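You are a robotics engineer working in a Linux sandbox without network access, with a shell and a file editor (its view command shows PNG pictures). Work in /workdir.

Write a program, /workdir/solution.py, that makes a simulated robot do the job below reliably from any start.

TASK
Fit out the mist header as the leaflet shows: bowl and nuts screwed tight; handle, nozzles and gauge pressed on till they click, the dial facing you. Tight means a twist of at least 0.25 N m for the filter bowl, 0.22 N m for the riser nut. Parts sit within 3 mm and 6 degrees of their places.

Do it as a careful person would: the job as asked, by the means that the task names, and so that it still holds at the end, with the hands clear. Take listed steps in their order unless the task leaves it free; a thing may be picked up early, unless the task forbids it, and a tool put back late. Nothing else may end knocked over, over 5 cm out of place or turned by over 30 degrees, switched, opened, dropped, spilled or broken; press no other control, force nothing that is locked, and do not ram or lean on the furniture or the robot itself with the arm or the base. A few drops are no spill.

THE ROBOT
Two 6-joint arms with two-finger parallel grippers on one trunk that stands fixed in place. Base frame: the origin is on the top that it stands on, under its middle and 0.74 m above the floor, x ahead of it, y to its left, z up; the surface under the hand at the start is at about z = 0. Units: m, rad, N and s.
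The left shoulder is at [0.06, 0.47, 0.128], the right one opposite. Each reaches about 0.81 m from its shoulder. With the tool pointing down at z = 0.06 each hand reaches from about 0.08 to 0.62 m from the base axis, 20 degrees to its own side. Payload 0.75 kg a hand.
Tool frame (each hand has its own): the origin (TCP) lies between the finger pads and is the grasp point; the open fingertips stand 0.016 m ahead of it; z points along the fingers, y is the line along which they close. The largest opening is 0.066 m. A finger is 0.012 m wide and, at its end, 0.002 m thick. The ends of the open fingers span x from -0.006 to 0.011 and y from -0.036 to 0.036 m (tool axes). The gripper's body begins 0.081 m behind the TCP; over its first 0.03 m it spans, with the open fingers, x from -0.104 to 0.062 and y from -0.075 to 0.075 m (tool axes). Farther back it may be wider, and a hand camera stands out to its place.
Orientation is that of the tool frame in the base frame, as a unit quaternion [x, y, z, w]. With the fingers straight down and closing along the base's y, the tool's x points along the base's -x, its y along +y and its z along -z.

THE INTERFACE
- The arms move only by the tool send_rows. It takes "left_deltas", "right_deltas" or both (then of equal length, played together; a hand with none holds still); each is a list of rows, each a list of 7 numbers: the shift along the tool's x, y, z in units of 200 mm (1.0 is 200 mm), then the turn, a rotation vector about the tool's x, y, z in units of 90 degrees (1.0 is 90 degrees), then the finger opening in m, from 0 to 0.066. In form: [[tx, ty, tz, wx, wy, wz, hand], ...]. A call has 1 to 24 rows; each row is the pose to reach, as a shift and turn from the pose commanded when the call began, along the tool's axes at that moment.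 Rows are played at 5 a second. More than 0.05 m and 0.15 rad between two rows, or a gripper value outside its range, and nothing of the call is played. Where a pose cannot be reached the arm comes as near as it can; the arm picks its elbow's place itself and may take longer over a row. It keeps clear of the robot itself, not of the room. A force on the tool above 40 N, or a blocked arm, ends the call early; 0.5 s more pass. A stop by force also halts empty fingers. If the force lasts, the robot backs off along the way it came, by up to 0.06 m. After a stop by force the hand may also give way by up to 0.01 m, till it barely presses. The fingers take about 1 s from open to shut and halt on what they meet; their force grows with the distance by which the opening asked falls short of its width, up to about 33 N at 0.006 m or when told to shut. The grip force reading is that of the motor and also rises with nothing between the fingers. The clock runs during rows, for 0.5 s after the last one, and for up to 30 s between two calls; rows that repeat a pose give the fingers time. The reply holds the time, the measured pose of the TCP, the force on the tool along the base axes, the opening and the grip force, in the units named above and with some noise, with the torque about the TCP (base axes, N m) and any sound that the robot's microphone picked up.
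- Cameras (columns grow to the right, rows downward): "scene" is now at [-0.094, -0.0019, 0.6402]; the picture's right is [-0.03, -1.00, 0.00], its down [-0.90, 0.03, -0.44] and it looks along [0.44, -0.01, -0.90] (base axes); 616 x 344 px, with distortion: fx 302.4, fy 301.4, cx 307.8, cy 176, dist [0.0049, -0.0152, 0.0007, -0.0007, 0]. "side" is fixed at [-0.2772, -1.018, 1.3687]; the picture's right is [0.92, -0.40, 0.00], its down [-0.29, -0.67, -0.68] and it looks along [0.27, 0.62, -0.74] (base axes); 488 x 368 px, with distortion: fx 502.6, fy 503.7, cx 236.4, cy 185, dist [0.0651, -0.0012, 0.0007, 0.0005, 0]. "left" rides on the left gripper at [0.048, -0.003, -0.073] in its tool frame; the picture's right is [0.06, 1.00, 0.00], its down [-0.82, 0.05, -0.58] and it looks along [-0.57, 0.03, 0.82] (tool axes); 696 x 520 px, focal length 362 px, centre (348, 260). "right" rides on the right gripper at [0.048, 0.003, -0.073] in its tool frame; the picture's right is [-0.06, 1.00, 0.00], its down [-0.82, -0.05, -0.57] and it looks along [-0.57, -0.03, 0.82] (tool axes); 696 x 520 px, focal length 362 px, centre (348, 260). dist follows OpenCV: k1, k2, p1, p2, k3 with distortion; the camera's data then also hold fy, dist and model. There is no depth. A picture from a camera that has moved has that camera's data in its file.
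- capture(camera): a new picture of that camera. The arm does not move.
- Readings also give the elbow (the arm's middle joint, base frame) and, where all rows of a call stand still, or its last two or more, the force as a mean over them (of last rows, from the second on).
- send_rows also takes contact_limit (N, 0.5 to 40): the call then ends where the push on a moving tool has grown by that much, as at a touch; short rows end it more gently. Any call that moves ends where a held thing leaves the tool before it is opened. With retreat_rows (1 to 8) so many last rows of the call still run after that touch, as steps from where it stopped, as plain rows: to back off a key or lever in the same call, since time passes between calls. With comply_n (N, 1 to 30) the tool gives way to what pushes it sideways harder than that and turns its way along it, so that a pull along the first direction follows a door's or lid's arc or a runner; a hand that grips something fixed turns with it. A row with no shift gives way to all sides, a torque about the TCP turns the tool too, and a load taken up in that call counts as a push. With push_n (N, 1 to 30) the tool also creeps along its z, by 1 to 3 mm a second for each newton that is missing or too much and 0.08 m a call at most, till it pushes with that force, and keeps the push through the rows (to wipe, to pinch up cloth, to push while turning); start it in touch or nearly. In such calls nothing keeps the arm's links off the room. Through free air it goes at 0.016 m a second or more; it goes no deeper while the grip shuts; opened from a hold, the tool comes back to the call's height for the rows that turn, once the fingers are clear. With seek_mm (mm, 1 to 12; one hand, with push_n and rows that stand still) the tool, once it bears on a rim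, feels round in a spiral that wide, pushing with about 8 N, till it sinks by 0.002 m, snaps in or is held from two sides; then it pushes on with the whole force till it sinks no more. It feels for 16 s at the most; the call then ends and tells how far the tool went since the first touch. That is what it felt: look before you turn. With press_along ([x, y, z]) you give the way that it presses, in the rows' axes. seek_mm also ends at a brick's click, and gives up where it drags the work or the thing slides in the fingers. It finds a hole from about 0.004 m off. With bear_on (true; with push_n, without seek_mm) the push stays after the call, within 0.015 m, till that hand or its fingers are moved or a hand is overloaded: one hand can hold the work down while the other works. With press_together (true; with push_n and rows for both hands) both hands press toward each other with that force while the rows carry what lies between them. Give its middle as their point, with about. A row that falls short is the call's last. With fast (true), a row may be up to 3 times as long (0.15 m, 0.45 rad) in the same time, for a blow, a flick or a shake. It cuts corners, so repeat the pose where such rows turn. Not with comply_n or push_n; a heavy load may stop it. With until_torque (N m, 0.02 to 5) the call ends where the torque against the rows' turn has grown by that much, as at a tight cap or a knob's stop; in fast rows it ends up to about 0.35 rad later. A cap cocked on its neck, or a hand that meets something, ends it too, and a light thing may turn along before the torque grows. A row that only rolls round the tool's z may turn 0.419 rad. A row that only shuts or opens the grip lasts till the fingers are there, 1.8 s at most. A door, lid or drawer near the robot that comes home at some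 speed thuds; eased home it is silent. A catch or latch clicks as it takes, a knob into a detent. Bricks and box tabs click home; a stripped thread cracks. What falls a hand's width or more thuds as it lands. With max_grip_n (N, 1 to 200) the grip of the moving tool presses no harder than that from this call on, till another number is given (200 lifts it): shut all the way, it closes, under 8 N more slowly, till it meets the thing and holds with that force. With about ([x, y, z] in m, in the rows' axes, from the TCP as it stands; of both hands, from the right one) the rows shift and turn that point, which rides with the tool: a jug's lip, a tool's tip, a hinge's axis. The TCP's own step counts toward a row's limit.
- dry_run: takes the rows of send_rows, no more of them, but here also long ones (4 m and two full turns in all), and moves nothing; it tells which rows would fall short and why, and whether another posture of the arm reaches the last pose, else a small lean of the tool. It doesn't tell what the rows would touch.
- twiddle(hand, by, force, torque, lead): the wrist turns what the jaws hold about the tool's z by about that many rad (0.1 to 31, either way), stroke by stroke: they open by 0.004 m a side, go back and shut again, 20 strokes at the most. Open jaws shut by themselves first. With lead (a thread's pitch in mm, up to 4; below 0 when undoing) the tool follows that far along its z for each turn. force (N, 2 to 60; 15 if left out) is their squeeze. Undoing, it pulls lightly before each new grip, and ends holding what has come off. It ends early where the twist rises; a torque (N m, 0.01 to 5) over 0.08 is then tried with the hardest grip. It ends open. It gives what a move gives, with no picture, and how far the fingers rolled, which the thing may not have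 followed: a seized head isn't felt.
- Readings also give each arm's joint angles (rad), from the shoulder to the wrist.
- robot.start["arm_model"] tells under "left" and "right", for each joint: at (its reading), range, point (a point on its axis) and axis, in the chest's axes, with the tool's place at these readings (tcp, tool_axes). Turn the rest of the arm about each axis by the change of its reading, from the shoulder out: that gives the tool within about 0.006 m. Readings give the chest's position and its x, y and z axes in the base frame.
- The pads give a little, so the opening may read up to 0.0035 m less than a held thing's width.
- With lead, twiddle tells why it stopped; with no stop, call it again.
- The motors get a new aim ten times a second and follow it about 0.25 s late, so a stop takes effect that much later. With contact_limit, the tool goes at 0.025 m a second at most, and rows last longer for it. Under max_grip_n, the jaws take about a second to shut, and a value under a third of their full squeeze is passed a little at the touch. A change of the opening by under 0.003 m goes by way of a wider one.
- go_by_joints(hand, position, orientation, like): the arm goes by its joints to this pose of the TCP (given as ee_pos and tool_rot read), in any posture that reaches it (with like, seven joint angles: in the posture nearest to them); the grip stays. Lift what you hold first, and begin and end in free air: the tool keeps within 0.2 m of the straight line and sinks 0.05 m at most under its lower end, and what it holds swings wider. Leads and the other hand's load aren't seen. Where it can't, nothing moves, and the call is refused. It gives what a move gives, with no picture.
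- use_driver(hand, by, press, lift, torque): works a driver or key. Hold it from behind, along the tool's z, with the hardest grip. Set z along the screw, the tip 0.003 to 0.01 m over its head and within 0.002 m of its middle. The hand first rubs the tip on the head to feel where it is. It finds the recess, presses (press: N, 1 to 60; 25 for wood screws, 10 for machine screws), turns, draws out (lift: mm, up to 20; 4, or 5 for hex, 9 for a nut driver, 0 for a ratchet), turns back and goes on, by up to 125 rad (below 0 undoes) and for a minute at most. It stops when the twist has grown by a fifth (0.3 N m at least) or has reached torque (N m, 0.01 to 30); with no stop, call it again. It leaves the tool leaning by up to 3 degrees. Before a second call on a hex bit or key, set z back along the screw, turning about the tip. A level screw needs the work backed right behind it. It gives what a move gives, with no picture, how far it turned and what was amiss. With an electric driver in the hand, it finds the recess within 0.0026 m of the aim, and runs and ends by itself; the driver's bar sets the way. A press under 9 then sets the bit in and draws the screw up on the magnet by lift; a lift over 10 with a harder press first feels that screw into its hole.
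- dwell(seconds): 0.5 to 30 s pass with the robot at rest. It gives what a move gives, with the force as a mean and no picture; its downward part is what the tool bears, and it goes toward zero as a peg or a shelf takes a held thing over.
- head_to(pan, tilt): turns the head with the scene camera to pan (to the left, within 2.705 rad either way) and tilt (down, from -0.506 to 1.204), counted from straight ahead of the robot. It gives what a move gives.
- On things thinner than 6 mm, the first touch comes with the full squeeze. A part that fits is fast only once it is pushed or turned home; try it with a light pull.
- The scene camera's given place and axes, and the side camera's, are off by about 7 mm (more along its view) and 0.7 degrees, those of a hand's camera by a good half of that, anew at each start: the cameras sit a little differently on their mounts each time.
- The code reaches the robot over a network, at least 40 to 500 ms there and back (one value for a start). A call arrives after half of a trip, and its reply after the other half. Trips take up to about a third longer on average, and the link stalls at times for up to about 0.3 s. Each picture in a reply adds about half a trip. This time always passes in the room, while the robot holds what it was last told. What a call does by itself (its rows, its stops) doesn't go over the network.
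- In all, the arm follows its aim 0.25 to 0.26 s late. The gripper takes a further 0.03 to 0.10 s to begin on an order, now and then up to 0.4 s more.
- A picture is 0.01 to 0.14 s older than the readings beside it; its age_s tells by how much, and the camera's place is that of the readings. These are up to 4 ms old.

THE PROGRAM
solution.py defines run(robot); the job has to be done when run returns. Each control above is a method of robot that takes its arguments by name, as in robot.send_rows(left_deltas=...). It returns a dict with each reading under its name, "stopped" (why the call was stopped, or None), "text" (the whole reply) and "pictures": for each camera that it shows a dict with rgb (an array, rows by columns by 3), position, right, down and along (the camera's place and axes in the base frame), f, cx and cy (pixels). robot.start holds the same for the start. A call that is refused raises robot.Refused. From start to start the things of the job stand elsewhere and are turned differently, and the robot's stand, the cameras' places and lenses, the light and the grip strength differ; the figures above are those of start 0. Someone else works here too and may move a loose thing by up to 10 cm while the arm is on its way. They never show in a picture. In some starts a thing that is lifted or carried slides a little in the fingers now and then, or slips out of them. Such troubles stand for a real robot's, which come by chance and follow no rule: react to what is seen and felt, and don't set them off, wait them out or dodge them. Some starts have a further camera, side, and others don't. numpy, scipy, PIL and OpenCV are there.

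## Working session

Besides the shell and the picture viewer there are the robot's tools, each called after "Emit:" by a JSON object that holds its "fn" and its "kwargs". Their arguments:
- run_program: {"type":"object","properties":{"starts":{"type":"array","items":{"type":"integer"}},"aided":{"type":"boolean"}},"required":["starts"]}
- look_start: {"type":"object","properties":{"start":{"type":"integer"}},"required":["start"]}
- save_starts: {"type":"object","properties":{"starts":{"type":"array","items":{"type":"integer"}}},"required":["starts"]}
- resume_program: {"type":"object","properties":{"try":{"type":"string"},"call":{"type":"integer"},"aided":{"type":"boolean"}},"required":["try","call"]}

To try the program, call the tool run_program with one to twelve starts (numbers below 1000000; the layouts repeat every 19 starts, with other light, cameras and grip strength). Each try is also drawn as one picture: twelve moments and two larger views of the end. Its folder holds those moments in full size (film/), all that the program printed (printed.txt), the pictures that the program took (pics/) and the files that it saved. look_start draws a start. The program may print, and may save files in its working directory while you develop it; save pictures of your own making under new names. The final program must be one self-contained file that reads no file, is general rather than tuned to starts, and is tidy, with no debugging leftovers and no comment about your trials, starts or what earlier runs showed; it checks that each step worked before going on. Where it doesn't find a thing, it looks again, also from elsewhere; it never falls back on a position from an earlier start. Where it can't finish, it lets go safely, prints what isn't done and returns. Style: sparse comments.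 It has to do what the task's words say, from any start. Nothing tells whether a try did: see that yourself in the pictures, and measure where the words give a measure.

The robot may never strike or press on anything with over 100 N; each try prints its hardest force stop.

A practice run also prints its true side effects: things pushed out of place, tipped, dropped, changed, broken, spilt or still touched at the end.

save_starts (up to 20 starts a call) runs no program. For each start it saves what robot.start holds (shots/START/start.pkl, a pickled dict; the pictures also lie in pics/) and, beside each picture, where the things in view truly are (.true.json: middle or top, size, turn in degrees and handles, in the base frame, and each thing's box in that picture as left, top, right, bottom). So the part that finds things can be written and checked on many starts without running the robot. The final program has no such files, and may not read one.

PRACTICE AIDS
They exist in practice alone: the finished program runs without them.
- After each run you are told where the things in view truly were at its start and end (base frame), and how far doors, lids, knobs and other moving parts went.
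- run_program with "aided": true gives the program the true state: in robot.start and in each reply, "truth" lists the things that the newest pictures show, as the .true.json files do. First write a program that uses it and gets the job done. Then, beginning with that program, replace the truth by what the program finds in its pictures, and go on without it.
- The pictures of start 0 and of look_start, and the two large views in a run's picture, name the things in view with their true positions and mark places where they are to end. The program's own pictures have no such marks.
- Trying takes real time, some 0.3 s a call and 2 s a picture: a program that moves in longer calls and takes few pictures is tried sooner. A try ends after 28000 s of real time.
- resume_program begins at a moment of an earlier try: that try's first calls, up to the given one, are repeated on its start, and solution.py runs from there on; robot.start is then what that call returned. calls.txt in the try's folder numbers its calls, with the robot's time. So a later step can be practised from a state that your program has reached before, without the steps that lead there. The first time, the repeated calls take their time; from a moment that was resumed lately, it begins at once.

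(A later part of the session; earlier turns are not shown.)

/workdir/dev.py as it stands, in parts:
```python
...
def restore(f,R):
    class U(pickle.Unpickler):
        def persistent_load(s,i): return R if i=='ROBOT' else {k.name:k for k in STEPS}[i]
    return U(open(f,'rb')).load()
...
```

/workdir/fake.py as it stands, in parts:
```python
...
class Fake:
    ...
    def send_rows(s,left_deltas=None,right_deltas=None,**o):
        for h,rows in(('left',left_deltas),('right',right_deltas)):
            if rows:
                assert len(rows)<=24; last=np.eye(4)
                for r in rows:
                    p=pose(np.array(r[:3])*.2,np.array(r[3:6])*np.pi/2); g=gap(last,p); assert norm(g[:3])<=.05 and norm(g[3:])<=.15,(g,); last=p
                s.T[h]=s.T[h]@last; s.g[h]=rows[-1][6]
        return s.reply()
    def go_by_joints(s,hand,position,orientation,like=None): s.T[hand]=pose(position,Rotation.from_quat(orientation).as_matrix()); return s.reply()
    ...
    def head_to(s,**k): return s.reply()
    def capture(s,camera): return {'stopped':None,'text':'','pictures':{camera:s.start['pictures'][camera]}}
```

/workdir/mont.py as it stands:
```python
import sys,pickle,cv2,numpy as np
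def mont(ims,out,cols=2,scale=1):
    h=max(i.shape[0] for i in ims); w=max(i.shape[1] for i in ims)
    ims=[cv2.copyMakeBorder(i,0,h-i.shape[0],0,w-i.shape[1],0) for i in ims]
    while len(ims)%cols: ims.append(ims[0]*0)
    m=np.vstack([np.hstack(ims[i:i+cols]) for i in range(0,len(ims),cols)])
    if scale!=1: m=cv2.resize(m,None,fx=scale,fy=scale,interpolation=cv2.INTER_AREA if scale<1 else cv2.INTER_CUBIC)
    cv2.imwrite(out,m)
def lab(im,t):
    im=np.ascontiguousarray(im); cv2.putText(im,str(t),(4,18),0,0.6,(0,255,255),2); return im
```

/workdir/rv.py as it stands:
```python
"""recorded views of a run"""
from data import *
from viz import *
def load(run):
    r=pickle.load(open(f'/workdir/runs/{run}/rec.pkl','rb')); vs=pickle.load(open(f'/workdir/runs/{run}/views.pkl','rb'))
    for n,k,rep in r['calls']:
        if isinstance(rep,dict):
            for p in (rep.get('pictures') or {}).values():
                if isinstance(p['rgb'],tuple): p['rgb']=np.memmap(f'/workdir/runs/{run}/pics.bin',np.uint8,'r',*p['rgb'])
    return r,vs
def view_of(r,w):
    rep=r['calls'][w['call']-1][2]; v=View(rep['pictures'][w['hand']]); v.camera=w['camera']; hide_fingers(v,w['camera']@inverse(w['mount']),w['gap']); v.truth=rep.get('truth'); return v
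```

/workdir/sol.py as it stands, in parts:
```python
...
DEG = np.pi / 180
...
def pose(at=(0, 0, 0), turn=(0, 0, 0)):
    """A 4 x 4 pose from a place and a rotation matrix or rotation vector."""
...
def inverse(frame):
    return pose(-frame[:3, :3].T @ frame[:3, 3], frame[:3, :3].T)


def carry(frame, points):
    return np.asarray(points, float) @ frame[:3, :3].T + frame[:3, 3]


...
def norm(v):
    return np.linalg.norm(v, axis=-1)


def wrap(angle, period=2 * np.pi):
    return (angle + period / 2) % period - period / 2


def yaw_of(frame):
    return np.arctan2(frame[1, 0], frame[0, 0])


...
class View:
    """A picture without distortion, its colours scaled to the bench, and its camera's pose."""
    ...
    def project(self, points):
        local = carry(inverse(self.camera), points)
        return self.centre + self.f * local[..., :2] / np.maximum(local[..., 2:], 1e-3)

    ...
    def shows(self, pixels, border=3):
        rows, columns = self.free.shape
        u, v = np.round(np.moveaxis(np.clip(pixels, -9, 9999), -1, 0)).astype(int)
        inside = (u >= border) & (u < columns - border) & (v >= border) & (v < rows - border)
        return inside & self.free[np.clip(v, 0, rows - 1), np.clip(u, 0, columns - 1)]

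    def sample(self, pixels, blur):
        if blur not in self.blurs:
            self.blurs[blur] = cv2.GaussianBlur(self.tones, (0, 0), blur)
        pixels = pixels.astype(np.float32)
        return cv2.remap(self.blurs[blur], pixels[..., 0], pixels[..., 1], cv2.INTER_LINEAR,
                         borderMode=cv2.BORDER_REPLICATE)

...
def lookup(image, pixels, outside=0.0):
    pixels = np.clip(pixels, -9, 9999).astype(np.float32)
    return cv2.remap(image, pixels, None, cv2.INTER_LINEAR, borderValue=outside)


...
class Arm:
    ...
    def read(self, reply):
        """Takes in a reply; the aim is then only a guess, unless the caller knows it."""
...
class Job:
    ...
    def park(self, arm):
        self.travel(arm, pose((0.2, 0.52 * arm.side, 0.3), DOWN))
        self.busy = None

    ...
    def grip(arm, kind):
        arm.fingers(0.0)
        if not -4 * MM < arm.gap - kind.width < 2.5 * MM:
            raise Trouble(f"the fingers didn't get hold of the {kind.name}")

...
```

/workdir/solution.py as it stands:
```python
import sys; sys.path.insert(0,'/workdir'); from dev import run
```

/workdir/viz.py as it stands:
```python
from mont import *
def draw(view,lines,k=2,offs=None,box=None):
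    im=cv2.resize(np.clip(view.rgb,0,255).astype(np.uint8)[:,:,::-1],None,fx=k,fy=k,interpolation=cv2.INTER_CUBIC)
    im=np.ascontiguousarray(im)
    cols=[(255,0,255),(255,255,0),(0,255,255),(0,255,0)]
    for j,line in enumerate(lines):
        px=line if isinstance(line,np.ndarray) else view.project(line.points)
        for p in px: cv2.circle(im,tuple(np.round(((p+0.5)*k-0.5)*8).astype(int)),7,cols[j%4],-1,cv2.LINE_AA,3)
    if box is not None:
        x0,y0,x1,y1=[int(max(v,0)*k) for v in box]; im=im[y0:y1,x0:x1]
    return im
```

View /workdir/view/a.png

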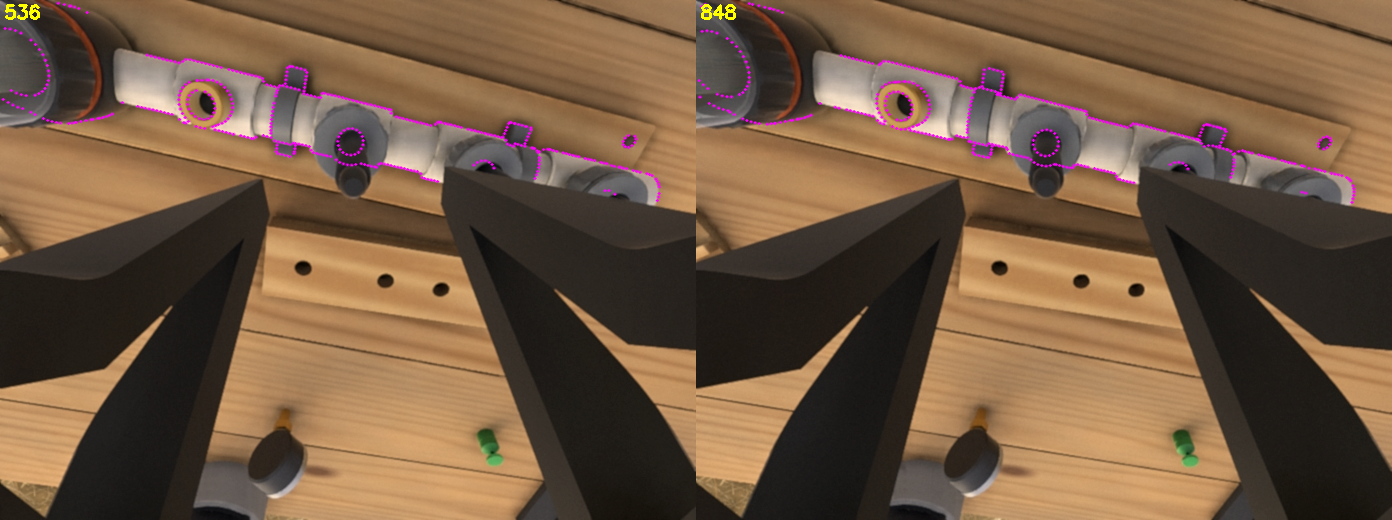

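```bash
cd /workdir && python3 - <<'E'
from rv import *
r,vs=load('020_start85')
prev=None
for i in range(594,846):
    n,k,rep=r['calls'][i]
    rows=k.get('right_deltas')
    if not rows: continue
    R=Rotation.from_quat(rep['right_tool_rot']).as_matrix(); y=yaw_of(R)
    if rows[-1][6]==0 and rows[-1][5]>0.01: print(i+1,len(rows),'%.3f>%.3f'%(prev[0],y),'z0 %.1f z %.1f'%(prev[1],rep['right_ee_pos'][2]*1e3),np.array(rep['right_force']),np.array(rep['right_ft_torque']),'%.1f'%(rep['right_finger_gap']*1e3),(rep['stopped'] or '')[:17])
    prev=y,rep['right_ee_pos'][2]*1e3
E
```

```text
596 11 0.479>0.453 z0 93.4 z 93.4 [1.7 0.7 3. ] [ 0.07 -0.08 -0.14] 34.0 stopped in row 3 
602 11 0.471>0.454 z0 92.8 z 92.8 [ 1.  -1.7 -0.5] [-0.04  0.55  0.34] 34.0 stopped in row 3 
608 11 0.481>0.469 z0 91.2 z 91.2 [2.8 2.1 0.9] [-0.02  0.59  0.21] 34.0 stopped in row 2 
614 11 0.479>0.469 z0 91.6 z 91.7 [ 1.7 -0.1  0.6] [0.01 0.61 0.33] 34.0 stopped in row 2 
620 11 0.479>0.463 z0 91.5 z 91.5 [5.2 6.2 5.1] [-0.54  0.42  0.11] 34.0 stopped in row 2 
626 11 0.479>0.469 z0 91.5 z 91.5 [ 0.9 -0.1  0. ] [0.09 0.52 0.28] 34.0 stopped in row 2 
632 11 0.477>0.462 z0 91.5 z 91.6 [4.  2.7 2.5] [0.02 0.63 0.25] 34.0 stopped in row 2 
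638 11 0.481>0.471 z0 91.5 z 91.5 [ 2.4 -1.4 -0.3] [0.09 0.63 0.3 ] 34.0 stopped in row 2 
644 11 0.476>0.426 z0 93.4 z 93.4 [4.3 4.2 5.9] [-0.15  0.21 -0.09] 34.0 stopped in row 3 
650 11 0.479>0.469 z0 91.7 z 91.8 [2.7 3.1 1.9] [-0.02  0.6   0.24] 34.0 stopped in row 2 
656 11 0.477>0.469 z0 92.5 z 92.6 [-0.2 -0.5 -0.1] [0.08 0.52 0.26] 34.0 stopped in row 2 
662 11 0.477>0.467 z0 91.8 z 91.9 [ 1.9  1.8 -0.2] [0.1  0.62 0.39] 34.0 stopped in row 2 
668 11 0.477>0.467 z0 91.2 z 91.3 [-0.3 -1.5 -1.7] [0.07 0.52 0.34] 34.0 stopped in row 2 
674 11 0.477>-0.513 z0 93.6 z 92.9 [-2.9 -3.8  1.3] [-0.29  0.25  0.09] 33.8 
675 1 -0.513>-0.540 z0 92.9 z 92.8 [-8.6 -9.6 -0.7] [ 0.36 -0.18  0.08] 33.8 
676 8 -0.540>-1.268 z0 92.8 z 92.4 [-5.7 -6.1  4.2] [-0.23  0.14  0.09] 33.8 
681 10 0.479>0.457 z0 92.5 z 92.6 [4.4 6.3 4.7] [ 0.01  0.2  -0.11] 34.7 stopped in row 2 
687 10 0.479>0.440 z0 92.7 z 93.0 [1.7 1.6 0.1] [0.05 0.44 0.15] 34.7 stopped in row 3 
693 10 0.479>0.465 z0 90.9 z 91.5 [2.5 2.4 1.1] [0.05 0.33 0.11] 34.7 stopped in row 2 
699 10 0.481>0.463 z0 91.0 z 91.4 [4.  4.3 2.9] [0.03 0.27 0.04] 34.7 stopped in row 2 
705 10 0.479>0.467 z0 91.4 z 91.5 [2.1 0.5 0.6] [-0.03  0.46  0.23] 34.7 stopped in row 2 
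711 9 0.475>0.458 z0 92.7 z 92.8 [5.8 5.1 5.9] [-0.2   0.43  0.11] 34.7 stopped in row 2 
717 9 0.477>0.461 z0 91.8 z 92.2 [2.1 1.3 1.5] [ 0.14  0.06 -0.04] 34.7 stopped in row 2 
723 9 0.473>0.454 z0 92.6 z 92.7 [3.3 3.3 2. ] [0.07 0.42 0.16] 34.6 stopped in row 3 
729 9 0.477>0.450 z0 91.7 z 92.3 [3.4 3.9 0.8] [ 0.15 -0.01 -0.05] 33.8 stopped in row 2 
735 9 0.479>0.465 z0 90.8 z 90.9 [4.7 4.4 4.3] [-0.09  0.43  0.13] 34.0 stopped in row 2 
741 9 0.479>0.457 z0 91.8 z 91.8 [3.1 1.3 2.4] [0.03 0.57 0.35] 34.0 stopped in row 3 
747 9 0.481>0.465 z0 90.1 z 90.1 [5.6 5.7 6.7] [-0.27  0.65  0.19] 34.0 stopped in row 2 
753 8 0.473>0.446 z0 92.6 z 92.6 [3.3 4.4 4.3] [0.01 0.35 0.04] 34.0 stopped in row 3 
759 8 0.481>0.473 z0 90.4 z 90.5 [1.6 1.6 0.8] [-0.02  0.36  0.1 ] 34.0 stopped in row 2 
765 8 0.479>0.467 z0 91.6 z 91.6 [4.5 4.1 2.7] [-0.06  0.6   0.22] 34.0 stopped in row 2 
771 8 0.475>0.450 z0 92.6 z 92.6 [5.4 4.6 3.2] [-0.04  0.57  0.19] 34.0 stopped in row 3 
777 8 0.473>0.458 z0 91.6 z 91.7 [4.2 4.9 4.4] [-0.02  0.5   0.14] 34.0 stopped in row 2 
783 8 0.477>0.469 z0 90.0 z 90.1 [1.2 0.5 1.6] [0.03 0.62 0.23] 34.0 stopped in row 2 
789 8 0.477>0.467 z0 91.5 z 91.5 [5.3 5.4 4.9] [-0.47  0.39  0.02] 34.0 stopped in row 2 
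795 8 0.471>0.397 z0 93.9 z 93.7 [-0.7 -0.4  3.3] [ 0.24 -0.02 -0.09] 34.0 stopped in row 3 
801 7 0.476>0.458 z0 90.3 z 90.4 [3.7 4.1 2.7] [0.12 0.33 0.03] 33.8 stopped in row 2 
807 7 0.477>0.465 z0 91.9 z 92.0 [3.3 2.8 2.8] [0.01 0.35 0.06] 34.0 stopped in row 2 
813 7 0.477>0.456 z0 91.3 z 91.3 [3.3 3.6 2.5] [-0.01  0.44  0.12] 34.0 stopped in row 2 
819 6 0.479>0.467 z0 92.0 z 92.1 [2.7 1.5 1. ] [-0.02  0.6   0.32] 34.0 stopped in row 2 
825 6 0.477>0.465 z0 91.4 z 91.5 [3.9 3.7 2.6] [-0.01  0.49  0.21] 34.0 stopped in row 2 
831 6 0.476>0.436 z0 93.1 z 93.4 [2.4 2.9 3.7] [ 0.06 -0.02 -0.11] 34.0 stopped in row 3 
837 6 0.477>0.467 z0 90.6 z 90.6 [ 1.6 -0.8 -0.5] [0.07 0.62 0.43] 34.0 stopped in row 2 
843 1 0.481>0.473 z0 91.1 z 91.1 [-4.  -6.4  4.3] [-0.36  0.73  0.71] 34.0 
```

```bash
cd /workdir && cat > exp4.py <<'E'
from sol import *
import pickle
def run(robot):
    job=Job(robot); out=[]
    for arm in job.arms: job.park(arm)
    arm=job.arms[0]
    robot.head_to(pan=0,tilt=0.9)
    cam=robot.capture(camera='scene')['pictures']['scene']; a=np.array(cam['along']); eye=np.array(cam['position']); r=np.array(cam['right']); d=np.array(cam['down'])
    for opening in (0.034,0.066):
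      for roll in (0,np.pi/2,np.pi)[::1 if opening<.05 else -1]:
        z=r; x=-a*np.cos(roll)+d*np.sin(roll); y=np.cross(z,x)
        tool=pose(eye+a*0.27+r*0.075,np.array([x,y,z]).T)
        try:
            robot.go_by_joints(hand='left',position=tool[:3,3].tolist(),orientation=Rotation.from_matrix(tool[:3,:3]).as_quat().tolist())
            rep=robot.send_rows(left_deltas=[[0,0,0,0,0,0,opening]])
            p=robot.capture(camera='scene')['pictures']['scene']
            out.append((p,pose(rep['left_ee_pos'],Rotation.from_quat(rep['left_tool_rot']).as_matrix()),rep['left_finger_gap']))
        except robot.Refused as e: print(roll,e)
    pickle.dump(out,open('grip.pkl','wb'))
E
echo "import sys; sys.path.insert(0,'/workdir'); from exp4 import run" > solution.py; cat viz.py
```

```text
from mont import *
def draw(view,lines,k=2,offs=None,box=None):
    im=cv2.resize(np.clip(view.rgb,0,255).astype(np.uint8)[:,:,::-1],None,fx=k,fy=k,interpolation=cv2.INTER_CUBIC)
    im=np.ascontiguousarray(im)
    cols=[(255,0,255),(255,255,0),(0,255,255),(0,255,0)]
    for j,line in enumerate(lines):
        px=line if isinstance(line,np.ndarray) else view.project(line.points)
        for p in px: cv2.circle(im,tuple(np.round(((p+0.5)*k-0.5)*8).astype(int)),7,cols[j%4],-1,cv2.LINE_AA,3)
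    if box is not None:
        x0,y0,x1,y1=[int(max(v,0)*k) for v in box]; im=im[y0:y1,x0:x1]
    return im
```

Emit:
{"fn": "run_program", "kwargs": {"starts": [0], "aided": true}}

```text
start 0: the program ran to its end; ended at 39 s after 26 calls; force stops 0; side effects: none; picture: runs/022_start0/film.png
truly, at the start (base frame, m): filter seal middle [0.13, 0.313, 0.021], turned -97.0 degrees; filter screen middle [0.4, 0.292, 0.039], turned 160.0 degrees; riser middle [0.232, -0.005, 0.056], turned -98.0 degrees; riser middle [0.226, -0.049, 0.056], turned -98.0 degrees; riser middle [0.22, -0.094, 0.056], turned -98.0 degrees; valve handle middle [0.107, 0.18, 0.01], turned 167.0 degrees; filter bowl middle [0.133, 0.008, 0.043], turned -166.0 degrees; pressure gauge middle [0.064, -0.096, 0.04], turned -1.0 degrees; riser nut middle [0.168, -0.213, 0.01], turned -79.0 degrees; mist nozzle middle [0.316, -0.224, 0.016], turned -137.0 degrees; riser nut middle [0.378, -0.228, 0.01], turned -157.0 degrees; mist nozzle middle [0.322, -0.316, 0.016], turned 50.0 degrees; riser nut middle [0.423, -0.049, 0.01], turned -155.0 degrees; mist nozzle middle [0.473, -0.026, 0.016], turned 81.0 degrees; fittings block middle [0.231, -0.015, 0.011], turned -98.0 degrees; seal rest middle [0.13, 0.313, 0.009], turned -97.0 degrees
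truly, at the end (base frame, m): filter seal middle [0.13, 0.313, 0.021], turned -97.0 degrees; filter screen middle [0.4, 0.292, 0.039], turned 160.0 degrees; riser middle [0.232, -0.005, 0.056], turned -98.0 degrees; riser middle [0.226, -0.049, 0.056], turned -98.0 degrees; riser middle [0.22, -0.094, 0.056], turned -98.0 degrees; valve handle middle [0.107, 0.18, 0.01], turned 167.0 degrees; filter bowl middle [0.133, 0.008, 0.043], turned -166.0 degrees; pressure gauge middle [0.064, -0.096, 0.04], turned -1.0 degrees; riser nut middle [0.168, -0.213, 0.01], turned -79.0 degrees; mist nozzle middle [0.316, -0.224, 0.016], turned -137.0 degrees; riser nut middle [0.378, -0.228, 0.01], turned -157.0 degrees; mist nozzle middle [0.322, -0.316, 0.016], turned 50.0 degrees; riser nut middle [0.423, -0.049, 0.01], turned -155.0 degrees; mist nozzle middle [0.473, -0.026, 0.016], turned 81.0 degrees; fittings block middle [0.231, -0.015, 0.011], turned -98.0 degrees
```

```bash
cd /workdir && echo "import sys; sys.path.insert(0,'/workdir'); from dev import run" > solution.py; cat > grip.py <<'E'
from rv import *
import sol
ims=[]
for p,t,g in pickle.load(open('runs/022_start0/grip.pkl','rb')):
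    v=View(p); v.rgb=np.clip(p['rgb']/255.,0,1)**0.5*255
    im=draw(v,[],3); ims.append(im[150:900,300:1500])
print(len(ims)); mont([cv2.resize(i,None,fx=.6,fy=.6,interpolation=cv2.INTER_AREA) for i in ims],'view/a.png',2)
E
python3 grip.py
```

```text
6
```

View /workdir/view/a.png

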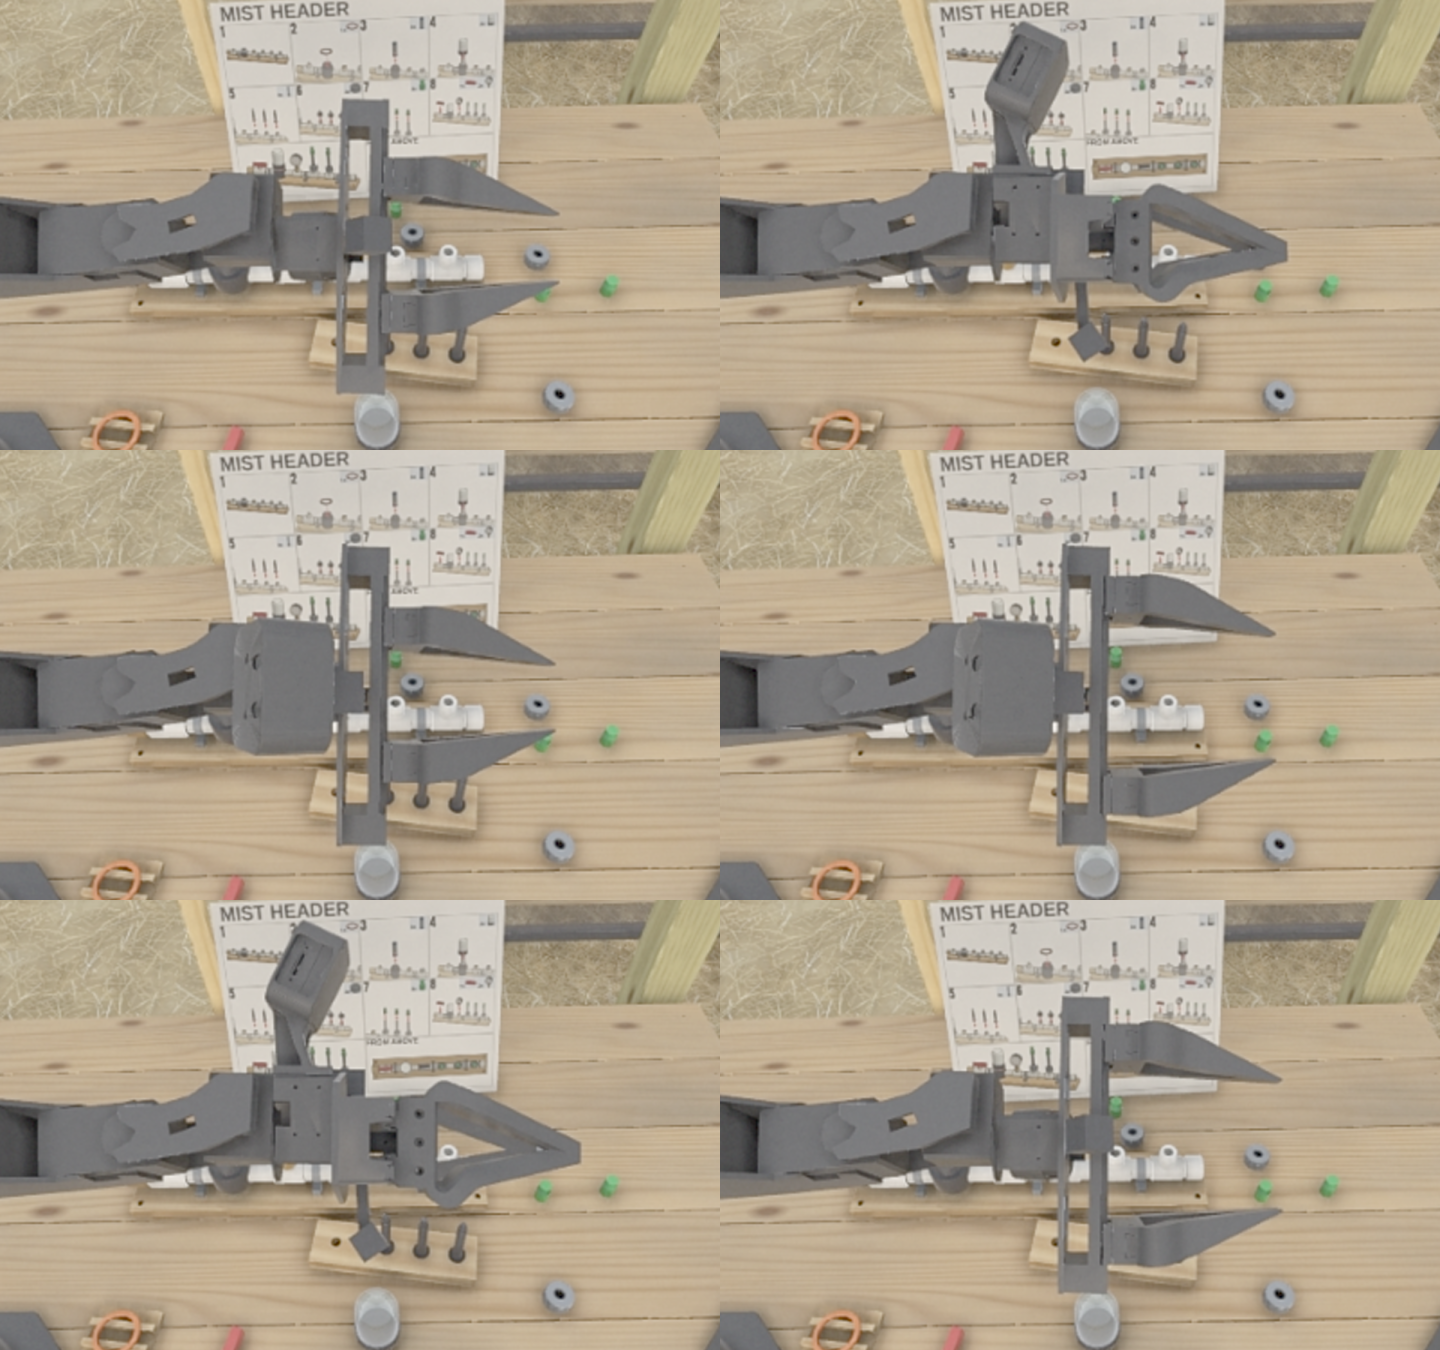

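```bash
cd /workdir && ls runs/020_start85/ckpt | tr '\n' ' '; cat > t18.py <<'E'
from rv import *
import dev,sys
r,vs=load('020_start85')
j=dev.restore('runs/020_start85/ckpt/848.pkl',None); a=j.arms[1]
top=carry(j.bench.header,(0.12,0,0.161)); own=carry(j.bench.header,(0.05,0,0.161)); nut=carry(j.bench.header,(0.05,0,0.070))
for c in (589,595,596,602,674,843):
    a.read(r['calls'][c-1][2]); t=a.tool
    print(c,t[:3,3]*1e3,'tilt',np.arcsin(t[2,:2])/DEG,'next top',carry(inverse(t),top)*1e3,'own top',carry(inverse(t),own)*1e3,'nut',carry(inverse(t),nut)*1e3)
E
python3 t18.py
```

```text
1111.pkl 1122.pkl 1133.pkl 1144.pkl 1155.pkl 1166.pkl 1177.pkl 180.pkl 211.pkl 239.pkl 262.pkl 32.pkl 372.pkl 475.pkl 484.pkl 62.pkl 84.pkl 848.pkl 877.pkl 908.pkl 941.pkl 978.pkl 589 [443.1 -43.6  91.6] tilt [ 7.1 -0. ] next top [-20.7  62.2 -72.5] own top [ 12.4   0.7 -68.4] nut [ 1.1  0.7 21.9]
595 [443.  -43.6  91.3] tilt [7.1 0. ] next top [-20.7  62.3 -72.8] own top [ 12.5   0.8 -68.7] nut [ 1.2  0.7 21.6]
596 [442.8 -43.1  91.3] tilt [7.  0.2] next top [-19.2  63.8 -72.4] own top [ 12.3   1.4 -68.7] nut [ 1.2  1.1 21.6]
602 [443.2 -43.3  90.7] tilt [6.8 0.1] next top [-19.7  63.3 -73. ] own top [ 11.9   1.  -69.3] nut [ 1.1  0.8 21. ]
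674 [443.2 -39.9  91.5] tilt [ 7.  -0.1] next top [ 46.1  61.7 -64.5] own top [ 12.7   0.4 -68.5] nut [ 1.6  0.6 21.8]
843 [442.4 -43.6  88.9] tilt [6.8 0.1] next top [-19.9  62.8 -74.8] own top [ 12.8   1.1 -71. ] nut [ 2.1  0.9 19.3]
```

```bash
cd /workdir && for s in 78 81; do grep -B2 -A4 "TROUBLE" runs/020_start$s/log.txt | cut -c1-150; done; python3 - <<'E'
from rv import *
for s in (78,81):
    r,vs=load('020_start%d'%s); last=None
    for i,(n,k,rep) in enumerate(r['calls']):
        if isinstance(rep,dict):
            for t in rep.get('truth') or []:
                if 'handle' in t['name'] and t['centre'][2]<.02 and (last is None or norm(np.array(t['centre'])-last)>.003): last=np.array(t['centre']); print(s,i+1,t['centre'],t['yaw'])
E
grep -h "screwed" runs/020_*/log.txt | awk '{printf "%s ",$4}'; grep -c "until_torque" runs/020_*/log.txt | tr '\n' ' '; grep -h stroke runs/020_*/log.txt | cut -d' ' -f3- | sort | uniq -c | sort -k4 | head -40
```

```text
[639 1163] === MOVE handle left x -190 from [306.4 316.5  -0. ] to False tilt -0 yaw 109
[649 1184] check handle False GONE 0.00/0 [0. 0. 0. 0. 0. 0.] [308.  316.2   0.1]
[649 1184] !!! TROUBLE the handle isn't where it was
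[656 1196] found handle(299,222) missing []
[656 1196] === MOVE handle left x -190 from [298.7 222.5  -0. ] to False tilt -0 yaw 102
[664 1216] check handle True kept 0.93/140 [ 0.9 -0.3  1.3  0.   0.  -0. ] [300.8 218.1   1.3]
[665 1217]   settle [-1.6  0.9  1.6] > [ 0.3 -0.2  0.1] 1 elbow 1.86
[618 1108] === MOVE handle left x -190 from [147.9 223.5  -0. ] to False tilt -0 yaw 129
[627 1126] check handle False GONE 0.13/27 [0. 0. 0. 0. 0. 0.] [143.1 230.9   0. ]
[627 1126] !!! TROUBLE the handle isn't where it was
[634 1138] found handle(177,181) missing []
[634 1138] === MOVE handle left x -190 from [177.1 180.8   0. ] to False tilt -0 yaw 129
[642 1156] check handle True kept 0.93/148 [ 1.6 -0.9  0.6  0.   0.  -0. ] [174.6 187.2   0.6]
[643 1157]   settle [-2.2  0.9  2.5] > [-0.7 -0.2  0.2] 1 elbow 2.03
78 1 [0.307, 0.317, 0.01] 109.0
78 647 [0.302, 0.241, 0.01] 100.0
78 648 [0.299, 0.219, 0.01] 102.0
81 1 [0.158, 0.239, 0.01] -54.0
81 625 [0.188, 0.196, 0.01] -52.0
18.83 18.84 18.98 19.51 19.04 19.56 19.11 18.84 19.06 18.81 19.15 18.99 18.92 19.14 19.24 18.83 19.11 19.42 21.04 18.85 18.99 18.92 19.03 18.84 19.34 19.20 18.65 18.75 19.12 18.91 19.17 18.89 19.69 19.41 18.06 19.06 19.14 19.29 19.00 runs/020_start76/log.txt:1 runs/020_start77/log.txt:1 runs/020_start78/log.txt:0 runs/020_start79/log.txt:0 runs/020_start80/log.txt:0 runs/020_start81/log.txt:0 runs/020_start82/log.txt:0 runs/020_start83/log.txt:0 runs/020_start85/log.txt:40 runs/020_start89/log.txt:0       1 stroke left -14 [2.6 3.7 3.5]
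      1 stroke right -7 [3.4 5.2 5. ]
      1 stroke left -7 [8.6 9.8 9.8]
      1 stroke left 0 [ 4.1 10.   7.7]
      1 stroke left 0 [ 4.2 10.   5.6]
      1 stroke left 0 [ 4.2 10.   7.2]
      1 stroke left 0 [ 4.2 10.1  6. ]
      1 stroke left 0 [ 4.3 10.2  7.7]
      1 stroke left 0 [ 4.5 10.3  7.7]
      2 stroke right 0 [ 5.6 11.4  8.5]
      1 stroke right 0 [ 5.6 11.5  8.5]
      1 stroke right 0 [ 5.7 11.5  7.9]
      2 stroke right 0 [ 5.7 11.6  8.6]
      2 stroke right 0 [ 5.8 11.7  8.7]
      1 stroke right 0 [ 5.8 11.7 10.9]
      2 stroke right 0 [ 5.9 11.7  8.8]
      1 stroke right 0 [ 5.9 11.8  7.7]
      2 stroke right 0 [ 5.9 11.8  8.8]
      2 stroke right 0 [ 6.  11.8  8.1]
      1 stroke right 0 [ 6.  11.8  8.9]
      1 stroke right 0 [ 6.  11.9  8.7]
      1 stroke right 0 [ 6.  11.9  8.9]
      1 stroke left 0 [3.8 9.7 6.8]
      1 stroke left 0 [3.9 9.8 6.5]
      2 stroke left 0 [3.9 9.8 6.9]
      3 stroke left 0 [4.  9.9 7. ]
      1 stroke left 0 [4.1 9.9 6.5]
      1 stroke right 14 [1.1 4.1 2.5]
      1 stroke right 7 [ 7.4 11.5  8.9]
      1 stroke left 7 [4.  9.9 7. ]
```

```bash
cd /workdir && cat > needle.py <<'E'
from rv import *
import glob
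def needle(view,frame):
    angles=np.arange(-180,180,0.5)*DEG; radii=np.arange(4,17)[:,None]*MM
    pts=np.stack([radii*np.sin(angles),0*radii*angles-13.9*MM,56.2*MM+radii*np.cos(angles)],-1)
    c=view.sample(view.project(carry(frame,pts)),1.0)
    w=(c[...,1]-c[...,2]).mean(0); w-=np.median(w)
    i=w.argmax(); m=(w>0.5*w[i])&(abs(angles-angles[i])<.2)
    return (angles[m]*w[m]).sum()/w[m].sum()/DEG,w[i],np.sort(w[abs(angles-angles[i])>.2])[-1],m.sum()*.5
for d in sorted(glob.glob('runs/020_*'))+sorted(glob.glob('runs/019_*')):
    run=d[5:]; r,vs=load(run); o=[]
    for i,w in enumerate(vs):
        if w['load']=='gauge' and len(o)<4:
            v=view_of(r,w); nx=vs[i+1] if i+1<len(vs) and vs[i+1]['load'] else w
            f=w['camera']@inverse(w['mount'])@nx['held']; t=[t for t in v.truth if 'gauge' in t['name']]
            o.append('%d: %.1f %.0f/%.0f w%.1f tilt%s'%(w['call'],*needle(v,f),t[0]['tilt'] if t else '?'))
    if o: print(run,' | '.join(o))
E
python3 needle.py
```

```text
020_start76 725: 169.5 6/6 w20.5 tilt0 | 729: -48.0 17/16 w22.5 tilt0 | 731: -43.1 17/17 w22.5 tilt0
020_start78 701: -130.1 36/6 w7.5 tilt1 | 705: -129.9 93/17 w8.0 tilt1 | 707: -129.9 94/16 w8.0 tilt0
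020_start79 821: -125.5 35/13 w12.0 tilt0 | 824: -123.9 45/16 w12.5 tilt1 | 826: -123.9 45/16 w12.5 tilt1
020_start80 742: -126.7 29/9 w10.5 tilt0 | 746: -126.5 56/17 w11.0 tilt1 | 748: -126.5 58/18 w11.0 tilt1
020_start81 685: -125.1 29/10 w11.0 tilt0 | 688: -125.3 48/16 w11.5 tilt0 | 690: -125.1 46/16 w11.0 tilt1
020_start82 702: -125.7 34/12 w12.0 tilt0 | 705: -124.3 42/14 w11.5 tilt1 | 707: -124.3 48/16 w12.5 tilt1
020_start83 664: -129.5 42/10 w9.0 tilt0 | 668: -128.9 95/17 w8.0 tilt1 | 670: -128.9 92/17 w8.0 tilt0
020_start85 992: -128.7 62/14 w9.5 tilt0 | 995: -134.2 91/19 w8.5 tilt5 | 997: -134.6 95/19 w8.5 tilt5 | 1021: -134.7 93/18 w8.5 tilt6
020_start89 804: 114.0 5/4 w21.0 tilt0 | 809: -133.1 4/4 w22.5 tilt1 | 827: -124.6 39/16 w13.0 tilt0 | 830: -123.4 46/19 w13.5 tilt1
019_start68 1091: -127.3 42/13 w10.5 tilt0 | 1095: -127.5 78/21 w10.0 tilt0 | 1097: -127.3 86/27 w10.5 tilt0
019_start71 810: -122.7 26/11 w14.0 tilt1 | 813: -122.9 37/15 w13.5 tilt0 | 834: -129.5 61/11 w8.0 tilt1 | 837: -129.4 87/15 w8.0 tilt0
019_start73 859: -126.8 50/16 w11.5 tilt2 | 862: -127.4 54/13 w10.0 tilt0 | 879: -127.7 54/15 w9.5 tilt1 | 882: -127.0 75/22 w10.0 tilt0
```

```bash
cd /workdir && cat > needle.py <<'E'
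from rv import *
import glob
def needle(view,frame):
    run=np.arange(-20,20.1,0.25)
    across,up=np.meshgrid(run,run)
    points=np.stack([across,0*up-14.5,up+56.2],-1)*MM
    pixels=view.project(carry(frame,points))
    colours=lookup(view.rgb,pixels); inside=(np.hypot(across,up)<20)&view.shows(pixels)
    red=colours@(1,-1,0)/colours[inside].mean(); red=np.maximum(red-np.median(red[inside])-0.08,0)*inside
    if red.sum()<1: return 0,0,0,0
    c=np.cov([across.ravel(),up.ravel()],aweights=red.ravel()); w,V=np.linalg.eigh(c)
    return wrap(np.arctan2(*V[:,1]),np.pi)/DEG,red.sum()/16,*np.sqrt(w)
for d in sorted(glob.glob('runs/020_*'))+sorted(glob.glob('runs/019_*')):
    run=d[5:]; r,vs=load(run); o=[]
    for i,w in enumerate(vs):
        if w['load']=='gauge' and len(o)<4:
            v=view_of(r,w); nx=vs[i+1] if i+1<len(vs) and vs[i+1]['load'] else w
            f=w['camera']@inverse(w['mount'])@nx['held']; t=[t for t in v.truth if 'gauge' in t['name']]
            o.append('%d: %.1f s%.0f %.1f/%.1f tilt%s'%(w['call'],*needle(v,f),t[0]['tilt'] if t else '?'))
    if o: print(run,' | '.join(o))
E
python3 needle.py
```

```text
020_start76 725: -82.4 s7 5.6/7.3 tilt0 | 729: 14.9 s13 3.1/5.5 tilt0 | 731: 15.0 s14 3.1/5.7 tilt0
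020_start78 701: 44.6 s3 0.3/5.5 tilt1 | 705: 44.9 s4 0.3/5.5 tilt1 | 707: 44.9 s4 0.3/5.4 tilt0
020_start79 821: 43.7 s2 0.3/5.3 tilt0 | 824: 44.4 s2 0.3/5.3 tilt1 | 826: 44.3 s2 0.3/5.2 tilt1
020_start80 742: 44.4 s2 0.3/5.3 tilt0 | 746: 44.7 s2 0.3/5.3 tilt1 | 748: 44.7 s2 0.3/5.3 tilt1
020_start81 685: 45.3 s2 0.3/5.3 tilt0 | 688: 44.8 s2 0.3/5.4 tilt0 | 690: 44.8 s2 0.3/5.3 tilt1
020_start82 702: 44.0 s2 0.3/5.4 tilt0 | 705: 45.2 s2 0.3/5.4 tilt1 | 707: 45.2 s2 0.3/5.4 tilt1
020_start83 664: 44.6 s3 0.3/5.5 tilt0 | 668: 45.1 s4 0.3/5.6 tilt1 | 670: 45.2 s4 0.3/5.5 tilt0
020_start85 992: 44.7 s4 0.3/5.5 tilt0 | 995: 39.5 s4 0.3/5.5 tilt5 | 997: 39.4 s4 0.3/5.5 tilt5 | 1021: 39.5 s4 0.3/5.5 tilt6
020_start89 804: 86.5 s1 2.9/3.4 tilt0 | 809: 48.6 s14 1.9/4.0 tilt1 | 827: 44.5 s3 0.3/5.2 tilt0 | 830: 44.5 s3 0.3/5.4 tilt1
019_start68 1091: 44.6 s4 0.3/5.5 tilt0 | 1095: 44.5 s3 0.3/5.5 tilt0 | 1097: 44.5 s4 0.3/5.5 tilt0
019_start71 810: 45.2 s2 0.4/5.4 tilt1 | 813: 45.1 s2 0.3/5.4 tilt0 | 834: 44.7 s3 0.3/5.5 tilt1 | 837: 44.9 s4 0.3/5.5 tilt0
019_start73 859: 44.8 s4 0.3/5.5 tilt2 | 862: 44.9 s4 0.3/5.4 tilt0 | 879: 44.4 s4 0.3/5.5 tilt1 | 882: 44.8 s4 0.3/5.5 tilt0
```

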